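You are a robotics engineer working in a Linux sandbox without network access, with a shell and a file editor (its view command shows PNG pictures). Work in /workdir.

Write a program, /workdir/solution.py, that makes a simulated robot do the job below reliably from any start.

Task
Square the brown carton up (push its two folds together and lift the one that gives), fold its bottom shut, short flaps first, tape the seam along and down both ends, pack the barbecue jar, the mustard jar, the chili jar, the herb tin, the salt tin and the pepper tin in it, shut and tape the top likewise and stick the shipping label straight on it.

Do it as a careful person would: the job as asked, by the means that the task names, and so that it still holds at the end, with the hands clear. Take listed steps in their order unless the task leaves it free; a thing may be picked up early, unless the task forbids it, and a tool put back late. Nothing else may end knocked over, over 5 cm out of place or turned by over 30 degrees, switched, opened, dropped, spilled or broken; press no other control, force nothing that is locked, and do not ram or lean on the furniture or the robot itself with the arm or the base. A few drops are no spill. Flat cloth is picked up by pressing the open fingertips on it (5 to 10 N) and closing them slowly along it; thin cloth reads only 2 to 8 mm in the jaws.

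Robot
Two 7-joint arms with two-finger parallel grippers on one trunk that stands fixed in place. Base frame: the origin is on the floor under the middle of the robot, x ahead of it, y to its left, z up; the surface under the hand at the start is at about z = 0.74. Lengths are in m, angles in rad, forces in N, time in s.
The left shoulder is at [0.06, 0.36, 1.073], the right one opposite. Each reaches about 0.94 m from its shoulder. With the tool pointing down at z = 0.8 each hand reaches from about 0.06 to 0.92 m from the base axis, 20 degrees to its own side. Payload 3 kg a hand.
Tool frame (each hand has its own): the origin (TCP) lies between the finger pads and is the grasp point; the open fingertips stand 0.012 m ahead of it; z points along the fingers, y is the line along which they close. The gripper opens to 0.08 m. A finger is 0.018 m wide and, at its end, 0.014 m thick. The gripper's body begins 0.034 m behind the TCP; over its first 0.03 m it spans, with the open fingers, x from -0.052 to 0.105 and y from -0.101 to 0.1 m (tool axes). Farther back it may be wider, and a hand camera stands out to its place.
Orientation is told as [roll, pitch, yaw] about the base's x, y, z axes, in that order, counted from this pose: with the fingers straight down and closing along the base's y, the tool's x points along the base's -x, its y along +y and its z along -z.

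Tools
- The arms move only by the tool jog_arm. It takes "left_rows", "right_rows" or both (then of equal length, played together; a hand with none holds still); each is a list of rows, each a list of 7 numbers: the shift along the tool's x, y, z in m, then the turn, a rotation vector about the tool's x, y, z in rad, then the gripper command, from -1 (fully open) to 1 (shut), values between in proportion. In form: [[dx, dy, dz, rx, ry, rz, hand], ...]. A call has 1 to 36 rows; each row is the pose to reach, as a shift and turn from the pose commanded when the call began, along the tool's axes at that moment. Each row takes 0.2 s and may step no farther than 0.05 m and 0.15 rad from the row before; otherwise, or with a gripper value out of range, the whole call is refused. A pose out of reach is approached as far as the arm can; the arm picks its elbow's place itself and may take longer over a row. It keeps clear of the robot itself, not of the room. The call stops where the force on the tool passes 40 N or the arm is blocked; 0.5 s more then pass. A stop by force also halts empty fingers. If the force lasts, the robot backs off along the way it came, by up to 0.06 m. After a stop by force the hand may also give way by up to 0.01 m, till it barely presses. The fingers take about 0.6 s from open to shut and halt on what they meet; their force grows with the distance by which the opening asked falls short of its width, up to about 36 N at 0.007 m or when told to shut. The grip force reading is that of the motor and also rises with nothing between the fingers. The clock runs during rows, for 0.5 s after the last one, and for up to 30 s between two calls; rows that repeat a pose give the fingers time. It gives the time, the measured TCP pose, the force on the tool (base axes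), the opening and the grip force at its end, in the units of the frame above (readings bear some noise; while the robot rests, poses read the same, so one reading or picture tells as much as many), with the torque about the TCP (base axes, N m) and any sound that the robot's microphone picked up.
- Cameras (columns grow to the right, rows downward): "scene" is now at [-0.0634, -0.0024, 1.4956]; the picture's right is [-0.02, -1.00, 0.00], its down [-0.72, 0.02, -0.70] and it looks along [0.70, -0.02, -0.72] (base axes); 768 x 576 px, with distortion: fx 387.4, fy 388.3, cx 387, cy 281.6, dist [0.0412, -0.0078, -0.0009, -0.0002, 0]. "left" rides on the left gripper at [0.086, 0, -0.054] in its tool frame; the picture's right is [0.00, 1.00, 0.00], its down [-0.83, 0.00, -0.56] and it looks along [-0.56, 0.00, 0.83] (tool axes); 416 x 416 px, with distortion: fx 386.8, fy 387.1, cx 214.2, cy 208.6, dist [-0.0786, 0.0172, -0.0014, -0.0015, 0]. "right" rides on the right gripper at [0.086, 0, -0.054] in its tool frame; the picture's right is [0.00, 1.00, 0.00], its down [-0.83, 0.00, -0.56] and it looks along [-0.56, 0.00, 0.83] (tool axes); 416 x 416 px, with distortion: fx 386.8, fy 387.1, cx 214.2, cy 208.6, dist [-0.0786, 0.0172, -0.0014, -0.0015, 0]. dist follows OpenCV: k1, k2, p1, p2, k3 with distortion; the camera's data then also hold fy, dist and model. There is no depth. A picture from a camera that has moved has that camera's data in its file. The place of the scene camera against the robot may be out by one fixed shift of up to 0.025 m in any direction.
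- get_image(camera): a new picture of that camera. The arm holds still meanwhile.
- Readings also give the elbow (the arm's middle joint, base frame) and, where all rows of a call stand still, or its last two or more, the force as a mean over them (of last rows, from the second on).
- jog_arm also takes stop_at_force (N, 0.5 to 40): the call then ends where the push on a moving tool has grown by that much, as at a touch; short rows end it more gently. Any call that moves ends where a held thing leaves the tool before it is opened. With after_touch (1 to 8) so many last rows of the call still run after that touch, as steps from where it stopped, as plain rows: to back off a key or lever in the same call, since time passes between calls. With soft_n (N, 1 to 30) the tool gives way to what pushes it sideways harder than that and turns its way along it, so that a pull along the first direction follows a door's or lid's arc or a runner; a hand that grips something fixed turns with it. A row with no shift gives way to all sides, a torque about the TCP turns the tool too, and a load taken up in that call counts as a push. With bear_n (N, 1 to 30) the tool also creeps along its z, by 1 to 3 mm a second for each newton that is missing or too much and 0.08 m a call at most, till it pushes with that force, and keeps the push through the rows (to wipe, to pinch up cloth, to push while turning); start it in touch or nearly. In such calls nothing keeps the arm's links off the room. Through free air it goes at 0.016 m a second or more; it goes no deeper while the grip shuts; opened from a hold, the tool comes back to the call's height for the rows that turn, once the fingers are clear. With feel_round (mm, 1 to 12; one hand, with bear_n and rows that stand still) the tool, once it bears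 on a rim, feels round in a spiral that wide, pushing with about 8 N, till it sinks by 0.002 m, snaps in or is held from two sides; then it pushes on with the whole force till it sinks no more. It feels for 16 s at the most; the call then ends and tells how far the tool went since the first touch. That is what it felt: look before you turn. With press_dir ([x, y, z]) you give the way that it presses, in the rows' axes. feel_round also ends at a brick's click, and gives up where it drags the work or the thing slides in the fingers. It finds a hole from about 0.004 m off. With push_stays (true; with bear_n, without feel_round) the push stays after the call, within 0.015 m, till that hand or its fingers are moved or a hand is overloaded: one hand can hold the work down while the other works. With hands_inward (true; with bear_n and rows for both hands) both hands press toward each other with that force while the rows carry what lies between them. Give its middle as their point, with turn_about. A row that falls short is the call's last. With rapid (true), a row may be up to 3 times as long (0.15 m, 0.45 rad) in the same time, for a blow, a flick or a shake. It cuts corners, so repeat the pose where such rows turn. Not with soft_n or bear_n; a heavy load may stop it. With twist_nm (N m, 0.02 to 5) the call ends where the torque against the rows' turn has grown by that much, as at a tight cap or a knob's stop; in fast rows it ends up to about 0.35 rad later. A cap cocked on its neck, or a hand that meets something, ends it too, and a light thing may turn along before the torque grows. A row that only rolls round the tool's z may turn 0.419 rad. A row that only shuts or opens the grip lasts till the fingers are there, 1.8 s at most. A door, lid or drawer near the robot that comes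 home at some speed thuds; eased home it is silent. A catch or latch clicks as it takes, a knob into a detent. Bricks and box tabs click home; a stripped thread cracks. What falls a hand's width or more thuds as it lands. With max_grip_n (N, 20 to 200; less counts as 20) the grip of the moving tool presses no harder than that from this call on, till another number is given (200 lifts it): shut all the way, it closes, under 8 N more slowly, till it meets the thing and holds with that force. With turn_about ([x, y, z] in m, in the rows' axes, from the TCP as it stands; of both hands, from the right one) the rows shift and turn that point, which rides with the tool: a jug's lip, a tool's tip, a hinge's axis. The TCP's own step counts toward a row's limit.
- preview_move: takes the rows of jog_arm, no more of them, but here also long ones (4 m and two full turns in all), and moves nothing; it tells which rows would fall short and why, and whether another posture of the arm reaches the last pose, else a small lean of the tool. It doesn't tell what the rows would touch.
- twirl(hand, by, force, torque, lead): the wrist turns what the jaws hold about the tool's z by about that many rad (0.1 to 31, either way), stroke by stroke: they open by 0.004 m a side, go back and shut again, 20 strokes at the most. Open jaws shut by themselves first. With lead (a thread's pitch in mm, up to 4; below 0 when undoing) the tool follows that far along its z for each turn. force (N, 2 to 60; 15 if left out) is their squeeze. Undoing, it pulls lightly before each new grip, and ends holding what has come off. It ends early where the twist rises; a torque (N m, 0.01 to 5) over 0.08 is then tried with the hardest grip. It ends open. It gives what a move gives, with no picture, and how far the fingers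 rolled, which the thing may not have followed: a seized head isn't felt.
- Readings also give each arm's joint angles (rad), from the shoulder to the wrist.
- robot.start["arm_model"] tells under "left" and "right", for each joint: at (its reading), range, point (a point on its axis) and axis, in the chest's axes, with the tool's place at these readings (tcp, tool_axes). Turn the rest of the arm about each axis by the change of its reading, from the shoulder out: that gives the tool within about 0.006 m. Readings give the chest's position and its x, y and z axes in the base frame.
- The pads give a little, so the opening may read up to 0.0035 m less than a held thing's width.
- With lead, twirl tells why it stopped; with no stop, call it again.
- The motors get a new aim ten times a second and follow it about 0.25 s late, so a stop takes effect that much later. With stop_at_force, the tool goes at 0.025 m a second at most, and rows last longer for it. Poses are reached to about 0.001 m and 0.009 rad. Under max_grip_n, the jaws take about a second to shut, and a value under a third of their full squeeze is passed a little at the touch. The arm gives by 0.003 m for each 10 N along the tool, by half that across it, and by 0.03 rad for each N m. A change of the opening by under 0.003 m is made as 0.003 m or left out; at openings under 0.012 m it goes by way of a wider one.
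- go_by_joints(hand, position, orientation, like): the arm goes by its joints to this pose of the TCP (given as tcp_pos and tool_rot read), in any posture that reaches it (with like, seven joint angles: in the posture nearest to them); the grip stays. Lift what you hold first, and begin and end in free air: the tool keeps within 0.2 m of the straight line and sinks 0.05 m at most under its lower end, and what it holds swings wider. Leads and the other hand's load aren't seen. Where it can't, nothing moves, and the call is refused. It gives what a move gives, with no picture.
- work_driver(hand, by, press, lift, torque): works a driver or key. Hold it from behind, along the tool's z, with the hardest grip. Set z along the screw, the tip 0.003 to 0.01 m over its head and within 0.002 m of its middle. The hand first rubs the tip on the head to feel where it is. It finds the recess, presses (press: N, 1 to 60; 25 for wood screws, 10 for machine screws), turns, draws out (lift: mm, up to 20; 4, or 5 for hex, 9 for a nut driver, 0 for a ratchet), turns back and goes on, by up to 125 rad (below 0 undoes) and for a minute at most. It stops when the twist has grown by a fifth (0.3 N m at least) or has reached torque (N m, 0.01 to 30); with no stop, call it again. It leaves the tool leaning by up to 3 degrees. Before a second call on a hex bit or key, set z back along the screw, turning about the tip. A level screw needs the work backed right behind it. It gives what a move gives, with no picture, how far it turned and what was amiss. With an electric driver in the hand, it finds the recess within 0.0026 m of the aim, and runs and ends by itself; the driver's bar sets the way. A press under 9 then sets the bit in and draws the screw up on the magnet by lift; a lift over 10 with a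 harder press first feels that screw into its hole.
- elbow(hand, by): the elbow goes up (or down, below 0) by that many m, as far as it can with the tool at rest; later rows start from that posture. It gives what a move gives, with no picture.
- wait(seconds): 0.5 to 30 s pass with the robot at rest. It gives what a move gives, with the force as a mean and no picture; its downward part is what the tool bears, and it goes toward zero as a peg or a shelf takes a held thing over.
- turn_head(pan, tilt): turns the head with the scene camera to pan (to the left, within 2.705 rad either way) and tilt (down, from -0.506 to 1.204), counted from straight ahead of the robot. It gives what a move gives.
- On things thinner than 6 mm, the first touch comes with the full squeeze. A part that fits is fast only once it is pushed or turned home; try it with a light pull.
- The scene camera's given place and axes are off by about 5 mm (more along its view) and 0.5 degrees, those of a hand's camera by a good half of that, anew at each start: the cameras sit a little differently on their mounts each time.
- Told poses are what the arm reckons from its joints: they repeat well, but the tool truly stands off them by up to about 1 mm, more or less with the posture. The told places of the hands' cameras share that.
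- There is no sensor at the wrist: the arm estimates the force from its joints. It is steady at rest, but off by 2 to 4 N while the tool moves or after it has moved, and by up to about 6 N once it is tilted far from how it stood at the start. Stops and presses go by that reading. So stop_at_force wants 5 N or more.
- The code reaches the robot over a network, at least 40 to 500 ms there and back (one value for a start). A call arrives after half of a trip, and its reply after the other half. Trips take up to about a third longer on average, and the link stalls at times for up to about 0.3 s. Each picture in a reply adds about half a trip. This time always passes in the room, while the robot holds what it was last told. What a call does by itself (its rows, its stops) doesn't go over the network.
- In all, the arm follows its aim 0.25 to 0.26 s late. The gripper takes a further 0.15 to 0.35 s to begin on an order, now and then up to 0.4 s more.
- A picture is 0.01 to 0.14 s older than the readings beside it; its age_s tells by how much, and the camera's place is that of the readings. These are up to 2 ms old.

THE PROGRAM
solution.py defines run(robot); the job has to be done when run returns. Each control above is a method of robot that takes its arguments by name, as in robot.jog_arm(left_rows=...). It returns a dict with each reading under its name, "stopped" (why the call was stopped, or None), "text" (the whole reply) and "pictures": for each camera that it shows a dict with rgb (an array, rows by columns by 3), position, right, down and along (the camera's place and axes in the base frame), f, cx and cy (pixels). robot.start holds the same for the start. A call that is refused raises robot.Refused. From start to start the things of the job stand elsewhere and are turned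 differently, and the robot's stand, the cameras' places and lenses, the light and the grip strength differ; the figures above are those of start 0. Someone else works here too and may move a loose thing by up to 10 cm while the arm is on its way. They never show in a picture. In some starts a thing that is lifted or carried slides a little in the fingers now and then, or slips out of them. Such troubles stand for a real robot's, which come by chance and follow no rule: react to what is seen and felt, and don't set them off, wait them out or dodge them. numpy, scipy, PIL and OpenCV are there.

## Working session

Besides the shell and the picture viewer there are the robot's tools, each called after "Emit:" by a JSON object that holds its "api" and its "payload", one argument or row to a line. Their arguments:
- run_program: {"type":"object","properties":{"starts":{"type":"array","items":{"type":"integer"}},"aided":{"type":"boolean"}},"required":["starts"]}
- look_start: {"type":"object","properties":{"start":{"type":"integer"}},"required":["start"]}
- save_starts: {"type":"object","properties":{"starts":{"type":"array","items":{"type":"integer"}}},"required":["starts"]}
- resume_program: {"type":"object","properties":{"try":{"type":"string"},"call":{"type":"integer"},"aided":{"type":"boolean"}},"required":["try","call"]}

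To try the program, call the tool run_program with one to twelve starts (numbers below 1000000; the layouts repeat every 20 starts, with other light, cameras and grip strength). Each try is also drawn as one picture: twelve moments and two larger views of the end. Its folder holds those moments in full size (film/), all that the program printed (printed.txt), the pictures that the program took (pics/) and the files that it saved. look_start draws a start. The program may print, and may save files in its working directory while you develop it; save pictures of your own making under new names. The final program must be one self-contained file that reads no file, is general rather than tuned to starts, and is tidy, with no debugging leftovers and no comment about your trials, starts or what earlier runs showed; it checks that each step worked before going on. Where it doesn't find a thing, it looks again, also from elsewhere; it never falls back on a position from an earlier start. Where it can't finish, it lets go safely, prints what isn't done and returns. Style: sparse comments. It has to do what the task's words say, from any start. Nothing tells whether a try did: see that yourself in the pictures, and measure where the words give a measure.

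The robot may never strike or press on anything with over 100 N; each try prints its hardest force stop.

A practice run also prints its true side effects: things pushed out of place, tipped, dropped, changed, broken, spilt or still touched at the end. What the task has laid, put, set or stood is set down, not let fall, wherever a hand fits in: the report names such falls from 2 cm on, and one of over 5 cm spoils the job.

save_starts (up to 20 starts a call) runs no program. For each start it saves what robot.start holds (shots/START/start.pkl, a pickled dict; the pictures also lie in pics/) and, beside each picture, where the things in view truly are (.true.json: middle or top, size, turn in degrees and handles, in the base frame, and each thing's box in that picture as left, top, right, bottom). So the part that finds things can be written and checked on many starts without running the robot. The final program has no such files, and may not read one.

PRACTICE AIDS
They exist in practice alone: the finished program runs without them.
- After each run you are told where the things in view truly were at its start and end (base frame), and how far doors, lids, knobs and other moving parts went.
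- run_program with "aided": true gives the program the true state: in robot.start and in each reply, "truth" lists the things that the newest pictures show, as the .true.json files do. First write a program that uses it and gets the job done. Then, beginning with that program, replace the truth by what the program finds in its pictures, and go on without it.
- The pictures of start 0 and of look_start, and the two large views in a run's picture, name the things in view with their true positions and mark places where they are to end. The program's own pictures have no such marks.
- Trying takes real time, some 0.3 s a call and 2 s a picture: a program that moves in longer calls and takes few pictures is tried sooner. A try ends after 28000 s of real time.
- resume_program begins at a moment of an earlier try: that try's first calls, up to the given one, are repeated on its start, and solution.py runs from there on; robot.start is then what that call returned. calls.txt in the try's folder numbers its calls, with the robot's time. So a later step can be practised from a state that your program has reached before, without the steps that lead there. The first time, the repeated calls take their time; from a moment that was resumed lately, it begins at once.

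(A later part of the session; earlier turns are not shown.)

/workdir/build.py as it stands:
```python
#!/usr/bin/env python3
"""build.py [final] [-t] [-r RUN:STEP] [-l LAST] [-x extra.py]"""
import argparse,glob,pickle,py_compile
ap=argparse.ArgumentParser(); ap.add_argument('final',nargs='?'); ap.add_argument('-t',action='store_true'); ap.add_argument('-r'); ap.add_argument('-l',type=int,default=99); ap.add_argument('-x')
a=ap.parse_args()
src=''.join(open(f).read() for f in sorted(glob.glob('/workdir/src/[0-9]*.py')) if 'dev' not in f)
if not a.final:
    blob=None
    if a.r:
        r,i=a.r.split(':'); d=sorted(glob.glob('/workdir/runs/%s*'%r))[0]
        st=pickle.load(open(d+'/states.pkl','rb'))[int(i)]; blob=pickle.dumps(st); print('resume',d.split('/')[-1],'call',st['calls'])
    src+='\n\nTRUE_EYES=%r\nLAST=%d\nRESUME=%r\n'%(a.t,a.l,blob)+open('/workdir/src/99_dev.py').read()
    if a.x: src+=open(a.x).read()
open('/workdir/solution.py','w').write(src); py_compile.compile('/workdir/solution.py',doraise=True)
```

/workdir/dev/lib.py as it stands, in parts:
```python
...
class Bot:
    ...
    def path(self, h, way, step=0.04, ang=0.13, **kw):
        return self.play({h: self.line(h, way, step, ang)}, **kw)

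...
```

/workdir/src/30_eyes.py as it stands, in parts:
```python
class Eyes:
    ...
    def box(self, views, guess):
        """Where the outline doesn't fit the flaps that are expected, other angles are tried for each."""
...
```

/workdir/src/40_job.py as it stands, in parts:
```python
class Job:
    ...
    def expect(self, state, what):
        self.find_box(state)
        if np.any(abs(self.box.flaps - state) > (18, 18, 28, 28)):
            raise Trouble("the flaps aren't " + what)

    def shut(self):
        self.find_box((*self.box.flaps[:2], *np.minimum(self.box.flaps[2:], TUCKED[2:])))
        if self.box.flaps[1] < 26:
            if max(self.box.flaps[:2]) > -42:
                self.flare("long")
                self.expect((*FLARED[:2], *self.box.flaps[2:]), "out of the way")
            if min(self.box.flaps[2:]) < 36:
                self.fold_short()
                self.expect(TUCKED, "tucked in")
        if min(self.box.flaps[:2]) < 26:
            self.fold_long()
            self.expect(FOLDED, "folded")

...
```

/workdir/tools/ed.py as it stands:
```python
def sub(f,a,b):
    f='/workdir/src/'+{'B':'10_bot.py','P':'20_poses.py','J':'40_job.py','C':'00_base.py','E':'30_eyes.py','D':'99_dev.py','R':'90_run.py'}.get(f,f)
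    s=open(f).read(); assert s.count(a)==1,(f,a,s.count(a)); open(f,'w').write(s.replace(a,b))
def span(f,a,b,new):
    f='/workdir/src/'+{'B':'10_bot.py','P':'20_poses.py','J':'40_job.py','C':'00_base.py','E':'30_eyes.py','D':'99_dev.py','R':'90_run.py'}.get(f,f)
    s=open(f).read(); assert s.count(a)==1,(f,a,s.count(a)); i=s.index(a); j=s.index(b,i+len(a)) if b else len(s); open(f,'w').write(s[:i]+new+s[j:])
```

```bash
cd /workdir && for r in runs/07[02]_*; do grep -h "see box" $r/log.txt | grep -E "l[bt]f=(5|6)[0-9]" | sed -E 's/.*deg (BAD )?\[([^]]*)\].*/[\2]/' | tr '\n' ' '; echo; done | head -20; cat src/28_view.py
```

```text
   see box  [ 0.518 -0.054 32.969] S0.94 0.94 err 2 mm -0.0 deg  [-60. -59.  47.  54.] | bbf=-59.1 fbf=-60.2 lbf=59.5 rbf=59.4    see box  [ 0.519 -0.049 33.708] S0.94 0.94   [-60. -59.  39.  51.] | btf=-59.3 ftf=-60.2 ltf=53.2 rtf=53.7 
   see box  [ 0.546 -0.055 28.109] S0.86 0.86 err 0 mm 0.1 deg  [-61. -60.  55.  42.] | bbf=-59.5 fbf=-60.2 lbf=60.3 rbf=60.2    see box  [ 0.549 -0.053 29.054] S0.89 0.89   [-61. -59.  43.  61.] | btf=-59.4 ftf=-60.9 ltf=53.4 rtf=53.9 
   see box  [ 0.543 -0.055 28.894] S0.91 0.91 err 1 mm -0.1 deg  [-59. -60.  61.  43.] | bbf=-59.1 fbf=-60 lbf=59.5 rbf=60.1    see box  [ 0.545 -0.053 29.281] S0.92 0.92   [-59. -60.  68.  47.] | btf=-59.8 ftf=-59.8 ltf=53.8 rtf=53.8 
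   see box  [ 0.523 -0.008 30.76 ] S0.93 0.93 err 1 mm -0.2 deg  [-60. -60.  37.  50.] | bbf=-59.8 fbf=-60.3 lbf=59.8 rbf=59.3    see box  [ 0.525 -0.007 30.384] S0.87 0.87   [-61. -59.  44.  56.] | btf=-59 bw=92.3 ftf=-60.6 ltf=52.9 lw=87.7 rtf=54.5 rw=87.7 
   see box  [ 0.518  0.02  31.74 ] S0.91 0.91 err 3 mm -0.3 deg  [-61. -59.  45.  51.] | bbf=-59.2 fbf=-60.8 lbf=60.4 rbf=60    see box  [ 0.522  0.02  30.263] S0.92 0.92   [-60. -59.  38.  50.] | btf=-59.8 bw=92.2 ftf=-60.4 ltf=52.9 lw=87.8 rtf=53.5 rw=87.8 
   see box  [ 0.571 -0.029 24.267] S0.92 0.92 err 0 mm 0.3 deg  [-61. -59.  39.  64.] | bbf=-59.5 fbf=-60.2 lbf=59 rbf=59.9    see box  [ 0.568 -0.031 25.357] S0.93 0.93   [-60. -59.  33.  67.] | btf=-59.3 ftf=-60 ltf=53.2 rtf=53.1 
   see box  [ 0.521  0.013 30.83 ] S0.89 0.89 err 0 mm -0.2 deg  [-62. -61.  46.  56.] | bbf=-60 fbf=-60.9 lbf=59.5 rbf=59.7    see box  [ 0.523  0.012 30.258] S0.88 0.88 err 0 mm 0.3 deg  [-62. -61.  43.  57.] | btf=-59.8 ftf=-61 ltf=51.4 rtf=54.2 
   see box  [ 0.545 -0.055 27.977] S0.85 0.85 err 1 mm -0.0 deg  [-61. -58.  40.  53.] | bbf=-59 fbf=-60.8 lbf=60.9 rbf=59.5    see box  [ 0.543 -0.053 29.032] S0.86 0.86 err 1 mm 0.0 deg  [-61. -58.  32.  49.] | btf=-59.4 ftf=-60.4 ltf=53.5 rtf=54.1 
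   see box  [ 0.542  0.019 27.253] S0.90 0.90 err 2 mm 0.3 deg  [-63. -60.  53.  57.] | bbf=-58.9 fbf=-60.6 lbf=59.7 rbf=59.2    see box  [ 0.547  0.023 25.734] S0.94 0.94 err 4 mm -0.3 deg  [-62. -60.  45.  63.] | btf=-59.1 bw=92.3 ftf=-60.9 ltf=53.8 lw=87.7 rtf=52.8 
   see box  [ 0.519 -0.056 32.655] S0.87 0.87 err 2 mm -0.3 deg  [-60. -61.  44.  68.] | bbf=-60.1 fbf=-60.7 lbf=59.7 rbf=58.9    see box  [ 0.519 -0.058 31.415] S0.89 0.89 err 3 mm -0.6 deg  [-60. -60.  41.  58.] | btf=-59.7 bw=92.2 ftf=-60.8 ltf=53.3 lw=87.8 rtf=55 rw=87.8 
   see box  [ 0.571 -0.028 24.209] S0.92 0.92 err 1 mm 0.2 deg  [-60. -59.  46.  50.] | bbf=-59.6 fbf=-60.7 lbf=60.3 rbf=59.1    see box  [ 0.58  -0.024 23.01 ] S0.95 0.95 err 3 mm 0.0 deg  [-60. -59.  37.  53.] | btf=-60.2 bw=92.1 ftf=-60.7 ltf=54.2 lw=87.9 rtf=52.7 
   see box  [ 0.515 -0.061 33.448] S0.93 0.93 err 4 mm 0.4 deg  [-60. -61.  42.  59.] | bbf=-60.2 fbf=-60.2 lbf=59.7 rbf=59.9    see box  [ 0.512 -0.062 32.033] S0.91 0.91 err 2 mm 0.0 deg  [-59. -61.  47.  46.] | btf=-60 bw=92.2 ftf=-60 ltf=53.5 lw=87.8 rtf=53.7 rw=87.8 
   see box  [ 0.542  0.001 27.677] S0.86 0.86 err 2 mm -0.3 deg  [-59. -60.  54.  43.] | bbf=-59.5 fbf=-60.5 lbf=60.1 rbf=60.7 [-57. -31.  90.  90.] [-58. -31.  90.  90.] [-58. -31.  90.  90.] [-61. -61.  90.  90.]    see box  [ 0.495  0.082 26.233] L0.65 S0.63 0.86 err 2 mm -0.8 deg  [-62.   4.  90.  35.] | bbf=4.3 fbf=-63.4 lbf=60.8 rbf=65.1    see box  [ 0.495  0.082 26.495] S0.81 0.81 err 2 mm -0.5 deg  [-61.   3.  90.  28.] | bbf=4.3 fbf=-63.4 lbf=60.8 rbf=65.1 [-61.  -6.  90.  35.] [-61.  -6.  90.  44.] [-61.  -6.  90.  46.] 
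   see box  [ 0.518 -0.062 32.357] S0.90 0.90 err 3 mm -0.6 deg  [-61. -60.  64.  62.] | bbf=-58.9 fbf=-60.3 lbf=59.4 rbf=58.5    see box  [ 0.515 -0.064 31.91 ] S0.90 0.90 err 0 mm -0.1 deg  [-61. -60.  58.  61.] | btf=-59.2 ftf=-60.2 ltf=52.9 rtf=53.3 
   see box  [ 0.518  0.021 31.61 ] S0.92 0.92 err 2 mm -0.4 deg  [-60. -60.  42.  51.] | bbf=-59.2 fbf=-60.2 lbf=60.5 rbf=59.8    see box  [ 0.517  0.023 29.026] S0.86 0.86 err 3 mm 0.0 deg  [-59. -59.  40.  55.] | btf=-58.4 bw=92.1 ftf=-60.6 ltf=52.9 lw=87.9 rtf=55.5 
   see box  [ 0.518  0.016 30.678] S0.95 0.95 err 2 mm -0.3 deg  [-61. -60.  43.  46.] | bbf=-59.9 fbf=-60.6 lbf=61 rbf=58.9    see box  [ 0.515  0.017 30.061] S0.94 0.94 err 1 mm 0.1 deg  [-60. -59.  42.  49.] | btf=-59.2 bw=92.3 ftf=-60 ltf=53.3 lw=87.7 rtf=54.1 


# Log of red and of blue over green, with the table as white: under glare, in full; the tolerance; the brightness.
COLOURS = {"white": ((0.0, 0.03), (0.03, -0.04), 0.08, (0.5, 9)),
           "paper": ((0.0, 0.01), (-0.09, 0.08), 0.11, (0.62, 9)),
           "dark": ((0.02, 0.0), (-0.06, 0.1), 0.1, (0, 0.52)),
           "card": ((0.16, -0.23), (0.27, -0.42), 0.075, (0.05, 1.15)),
           "tape": ((0.33, -0.5), (0.44, -0.85), 0.09, (0.2, 1.2)),
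           "barbecue jar": ((0.2, 0.02), (0.6, -0.11), 0.11, (0.1, 0.66)),
           "mustard jar": ((0.2, -0.95), (0.26, -2.2), 0.13, (0.4, 9)),
           "chili jar": ((0.75, -0.03), (1.35, -0.35), 0.18, (0.35, 9)),
           "herb tin": ((-0.22, -0.13), (-0.68, -0.5), 0.14, (0.15, 1.1)),
           "salt tin": ((-0.2, 0.3), (-0.55, 0.65), 0.15, (0.25, 9))}
COLOURS["pepper tin"], COLOURS["red"] = COLOURS["dark"], COLOURS["chili jar"]


def lattice(*spans):
    return np.stack(np.meshgrid(*spans, indexing="ij"), -1).reshape(-1, len(spans)).astype(float)


def about(middle, reach, step):
    return middle + np.arange(-round(reach / step), round(reach / step) + 1) * step


def ring(s, l, z, r, degrees=range(0, 360, 15)):
    return np.array([(s + r * cos(a), l + r * sin(a), z) for a in degrees])


def whiteness(rgb):
    """The colour of the table, which is the brightest wide thing in view."""
    pixels = np.asarray(rgb, float).reshape(-1, 3)
    pixels = pixels[pixels[:, 2] >= np.percentile(pixels[:, 2], 75)]
    unclipped = pixels[pixels.max(axis=1) < 250]
    tint = np.median(unclipped if len(unclipped) > 500 else pixels, axis=0)
    return tint * np.median(pixels[:, 2]) / tint[2]


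class View:
    """One picture without its distortion; hidden holds the corners of convex things that block the sight."""

    def __init__(self, picture, white, shift, hidden=()):
        self.focal, self.centre = vec(picture["f"], picture["fy"]), vec(picture["cx"], picture["cy"])
        self.axes = np.array([picture[k] for k in ("right", "down", "along")], float)
        self.origin = np.array(picture["position"], float) + shift @ self.axes
        K = np.vstack([np.c_[np.diag(self.focal), self.centre], Z])
        rgb = np.asarray(picture["rgb"], np.float32)
        full = cv2.undistort(np.dstack([rgb, np.ones_like(rgb[..., 0])]), K, np.array(picture["dist"], float))
        self.rgb = cv2.GaussianBlur(full[..., :3], (0, 0), 0.8) / white.astype(np.float32) + 0.01
        self.tint = np.log(self.rgb[..., [0, 2]] / self.rgb[..., 1:2])
        self.seen = cv2.erode((full[..., 3] > 0.99) * (1 - self.cover(hidden)), np.ones((5, 5)), borderValue=0)
        self.layers, self.on_hand = {}, len(hidden) > 0

    def project(self, points):
        q = (points - self.origin) @ self.axes.T
        return q[..., :2] / np.maximum(q[..., 2:], 0.02) * self.focal + self.centre

    def cover(self, parts):
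        mask = np.zeros(self.rgb.shape[:2], np.uint8)
        for part in parts:
            cv2.fillConvexPoly(mask, cv2.convexHull(self.project(part).round().astype(np.int32)), 1)
        return mask

    def layer(self, colours):
        """How well each pixel has one of the colours, from 0 to 1."""
        if colours not in self.layers:
            light, likes = self.rgb.max(axis=2), []
            for name in colours.split(", "):
                a, b, tolerance, (low, high) = COLOURS[name]
                line, off = np.subtract(b, a), self.tint - a
                off = np.linalg.norm(off - np.clip(off @ line / (line @ line), 0, 1)[..., None] * line, axis=2)
                lit = np.clip(np.minimum(light - low, high - light) / 0.1 + 0.5, 0, 1) if low else np.clip((high - light) / 0.1 + 0.5, 0, 1)
                likes.append(lit / (1 + (off / np.hypot(tolerance, 0.01 / light)) ** 6))
            self.layers[colours] = np.max(likes, axis=0).astype(np.float32)
        return self.layers[colours]

    def pick(self, image, pixels):
        u, v = pixels.round().astype(int).T
        return image[np.clip(v, 0, image.shape[0] - 1), np.clip(u, 0, image.shape[1] - 1)].T

    def read(self, colours, points):
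        """The layer at points in space; NaN where they are out of sight."""
        pixels = self.project(points)
        return np.where(self.pick(self.seen, pixels), self.pick(self.layer(colours), pixels), np.nan)

    def outline(self, parts):
        """Points on the rim of what the parts cover, as weights of their corners, and the rim's outward normals."""
        corners, first, mixes, normals = self.project(np.vstack(parts)), 0, [], []
        for part in parts:
            hull = first + cv2.convexHull(corners[first:first + len(part)].astype(np.float32), returnPoints=False).ravel()
            first += len(part)
            for i, j in zip(hull, np.roll(hull, -1)):
                du, dv = corners[j] - corners[i]
                length = math.hypot(du, dv)
                n = math.ceil(min(length, 900) / 5) if length > 0.7 else 0
                mix = np.zeros((n, len(corners)))
                mix[:, j] = (np.arange(n) + 0.5) / max(n, 1)
                mix[:, i] = 1 - mix[:, j]
                mixes.append(mix)
                normals += [(dv / length, -du / length) for _ in range(n)]
        mix, normals = np.vstack(mixes), np.array(normals).reshape(-1, 2)
        beside = mix @ corners + 2.5 * normals
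        keep = self.pick(self.cover(parts) * self.seen, beside) == 0
        return mix[keep], normals[keep]

    def edges(self, colours, pixels, normals, reach):
        """How far along each normal the colour ends, and how clearly."""
        if not len(pixels):
            return np.zeros((2, 0))
        steps = np.arange(-reach - 4, reach + 5)
        u, v = (pixels[:, None] + steps[:, None] * normals[:, None]).astype(np.float32).transpose(2, 0, 1)
        like, seen, rgb = (cv2.remap(image, u, v, cv2.INTER_LINEAR) for image in (self.layer(colours), self.seen, self.rgb))
        drop = np.maximum(like[:, :-8] + like[:, 2:-6] - like[:, 6:-2] - like[:, 8:], 0) / 2 * seen[:, 8:] * seen[:, :-8]
        slope = np.linalg.norm(rgb[:, 2:] - rgb[:, :-2], axis=2)[:, 2:-2]
        k = np.argmax(drop * np.sqrt(slope[:, 1:-1]) / (1 + (steps[4:-4] / reach) ** 2), axis=1)
        rows = np.arange(len(k))
        a, b, c = (slope[rows, k + i] for i in range(3))
        return k - reach + np.clip((c - a) / np.maximum(2 * (2 * b - a - c), 1e-3), -1, 1), drop[rows, k]


def fit(views, colours, shape, start, spread, reaches=(24, 12, 6, 3)):
    """Changes the numbers of a shape till its outline lies on the colour's edges; also gives the share that does."""
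    q, spread = np.array(start, float), np.array(spread, float)
    for reach in np.repeat(reaches, 2):
        parts = shape(*q)
        corners = np.array([np.vstack(parts)] + [np.vstack(shape(*(q + d))) for d in np.diag(spread * 0.01)])
        rows = []
        for view in views:
            mix, normals = view.outline(parts)
            pixels = mix @ view.project(corners)
            rates = ((pixels[1:] - pixels[0]) * normals).sum(axis=2).T / 0.01
            rows.append(np.column_stack([*view.edges(colours, pixels[0], normals, reach), view.pick(view.seen, pixels[0]), rates]))
        rows = np.vstack(rows)
        (gaps, clear, seen), rates, step = rows.T[:3], rows[:, 3:], np.zeros(len(q))
        for scale in (reach, reach / 2, reach / 4):
            weight = (seen * clear ** 2 / (1 + ((gaps - rates @ step) / scale) ** 2) ** 2 / scale ** 2)[:, None] * rates
            step = np.linalg.solve(weight.T @ rates + np.eye(len(q)), weight.T @ gaps + (start - q) / spread)
        q += step * spread
    return q, seen @ ((clear > 0.3) & (abs(gaps - rates @ step) < 2)) / max(seen.sum(), 0.4 * len(seen), 10)


def placed(spots, points):
    """The points of a thing for each of its spots (x, y, heading)."""
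    (a, b, z), (c, s) = points.T, (f(np.radians(spots[:, 2:])) for f in (np.cos, np.sin))
    return np.stack([spots[:, :1] + a * c - b * s, spots[:, 1:2] + a * s + b * c, TABLE + z + 0 * c], -1)


def locate(marks, spots):
    """The best of the spots for marks of (view, colours, wanted or not, points), and its score up to 1."""
    scores = []
    for view, colours, wanted, points in marks:
        like = view.read(colours, placed(spots, points))
        scores.append(np.nan_to_num(like if wanted else 1 - like, nan=0.3).mean(axis=1))
    score = np.prod(scores, axis=0) ** (2 / len(marks))
    best = (score >= score.max() * 0.97) & (np.linalg.norm(spots[:, :2] - spots[score.argmax(), :2], axis=1) < 0.03)
    return Place(*spots[best].mean(axis=0)), float(score.max())


def fit_at(views, colours, shape, place, rest, spread, reaches=(24, 12, 6, 3)):
    return fit(views, colours, shape, (*place.key(), *rest), (0.03, 0.03, 8, *spread), reaches)


def search(views, colours, shape, guess, rest=(), spread=(), reach=0.14, turns=30, margin=0.01):
    """Fits a shape of (x, y, heading, *rest) at the guess or, failing that, anywhere within reach of it."""
    near = fit_at(views, colours, shape, guess, rest, spread)
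    if near[1] > 0.75:
        return near
    marks, parts = [], shape(*guess.key(), *rest)
    for view in views:
        mix, normals = view.outline(parts)
        some = slice(None, None, len(mix) // 40 + 1)
        for wanted, by in ((True, -margin), (False, margin)):
            points = mix[some] @ np.vstack(parts) + normals[some] @ view.axes[:2] * by
            marks.append((view, colours, wanted, np.column_stack([*guess.local(points), points[:, 2] - TABLE])))
    spots = lattice(about(guess.x, reach, margin), about(guess.y, reach, margin), about(guess.heading, turns, 10))
    far = fit_at(views, colours, shape, locate(marks, spots)[0], rest, spread, (12, 6, 3))
    return near if near[1] >= far[1] else far
```

```bash
cd /workdir && python3 - <<'E'
import sys; sys.path.insert(0,'tools')
from ed import *
sub('J','> (18, 18, 28, 28)):','> (18, 18, 35, 35)):')
sub('J','if min(self.box.flaps[2:]) < 36:','if min(self.box.flaps[2:]) < 30:')
E
for r in runs/06[0-9]_* runs/07[02]_*; do [ -f $r/log.txt ] && n=$(grep -c "^===" $r/log.txt) && [ $n -gt 10 ] && echo "$(basename $r) $(grep '^!!' $r/log.txt | grep -v END | cut -c4-70 | tr '\n' ';' | cut -c1-220)"; done
```

```text
065_start10 
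065_start11 clear the work place: a move fell short (stopped in row 4 (left han;clear the work place: missed the barbecue jar;tape the top: a move fell short (stopped in row 6 (right hand): the;
065_start12 
065_start13 clear the work place: missed the pepper tin;tape the bottom: a move fell short (stopped in row 4 (right hand): ;tape the bottom: the tape doesn't cover the seam and both ends;pack the mustard jar: a move fell short (stop
065_start4 
065_start6 
066_start15 
066_start17 fold the top shut: the flaps aren't folded;tape the top: a move fell short (stopped in row 7 (right hand): the;tape the top: a move fell short (stopped in row 4 (right hand): the;tape the top: a move fell short (out of r
066_start18 
066_start19 
066_start8 clear the work place: a move fell short (stopped in row 4 (left han;
066_start9 stick the label on: a move fell short (stopped in row 12 (left hand;
070_start13 tape the bottom: the tape doesn't cover the seam and both ends;pack the salt tin: the salt tin has moved;
070_start14 clear the work place: the salt tin has moved;clear the work place: a move fell short (stopped in row 5 (left han;pack the chili jar: a move fell short (stopped in row 4 (left hand);
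070_start16 tape the bottom: the roller doesn't find the carton;
070_start17 pack the barbecue jar: the barbecue jar has moved;pack the pepper tin: a move fell short (stopped in row 7 (left hand;
070_start2 
070_start7 
072_start20 tape the bottom: a move fell short (stopped in row 4 (right hand): ;
072_start21 
072_start23 pack the barbecue jar: the barbecue jar has moved;
072_start25 
072_start26 
072_start28 clear the work place: the chili jar has moved;
072_start32 clear the work place: the mustard jar has moved;
072_start35 
072_start38 
```

```bash
cd /workdir && cp -r src old/src_075 && ./build.py
```

```text
(no output)
```

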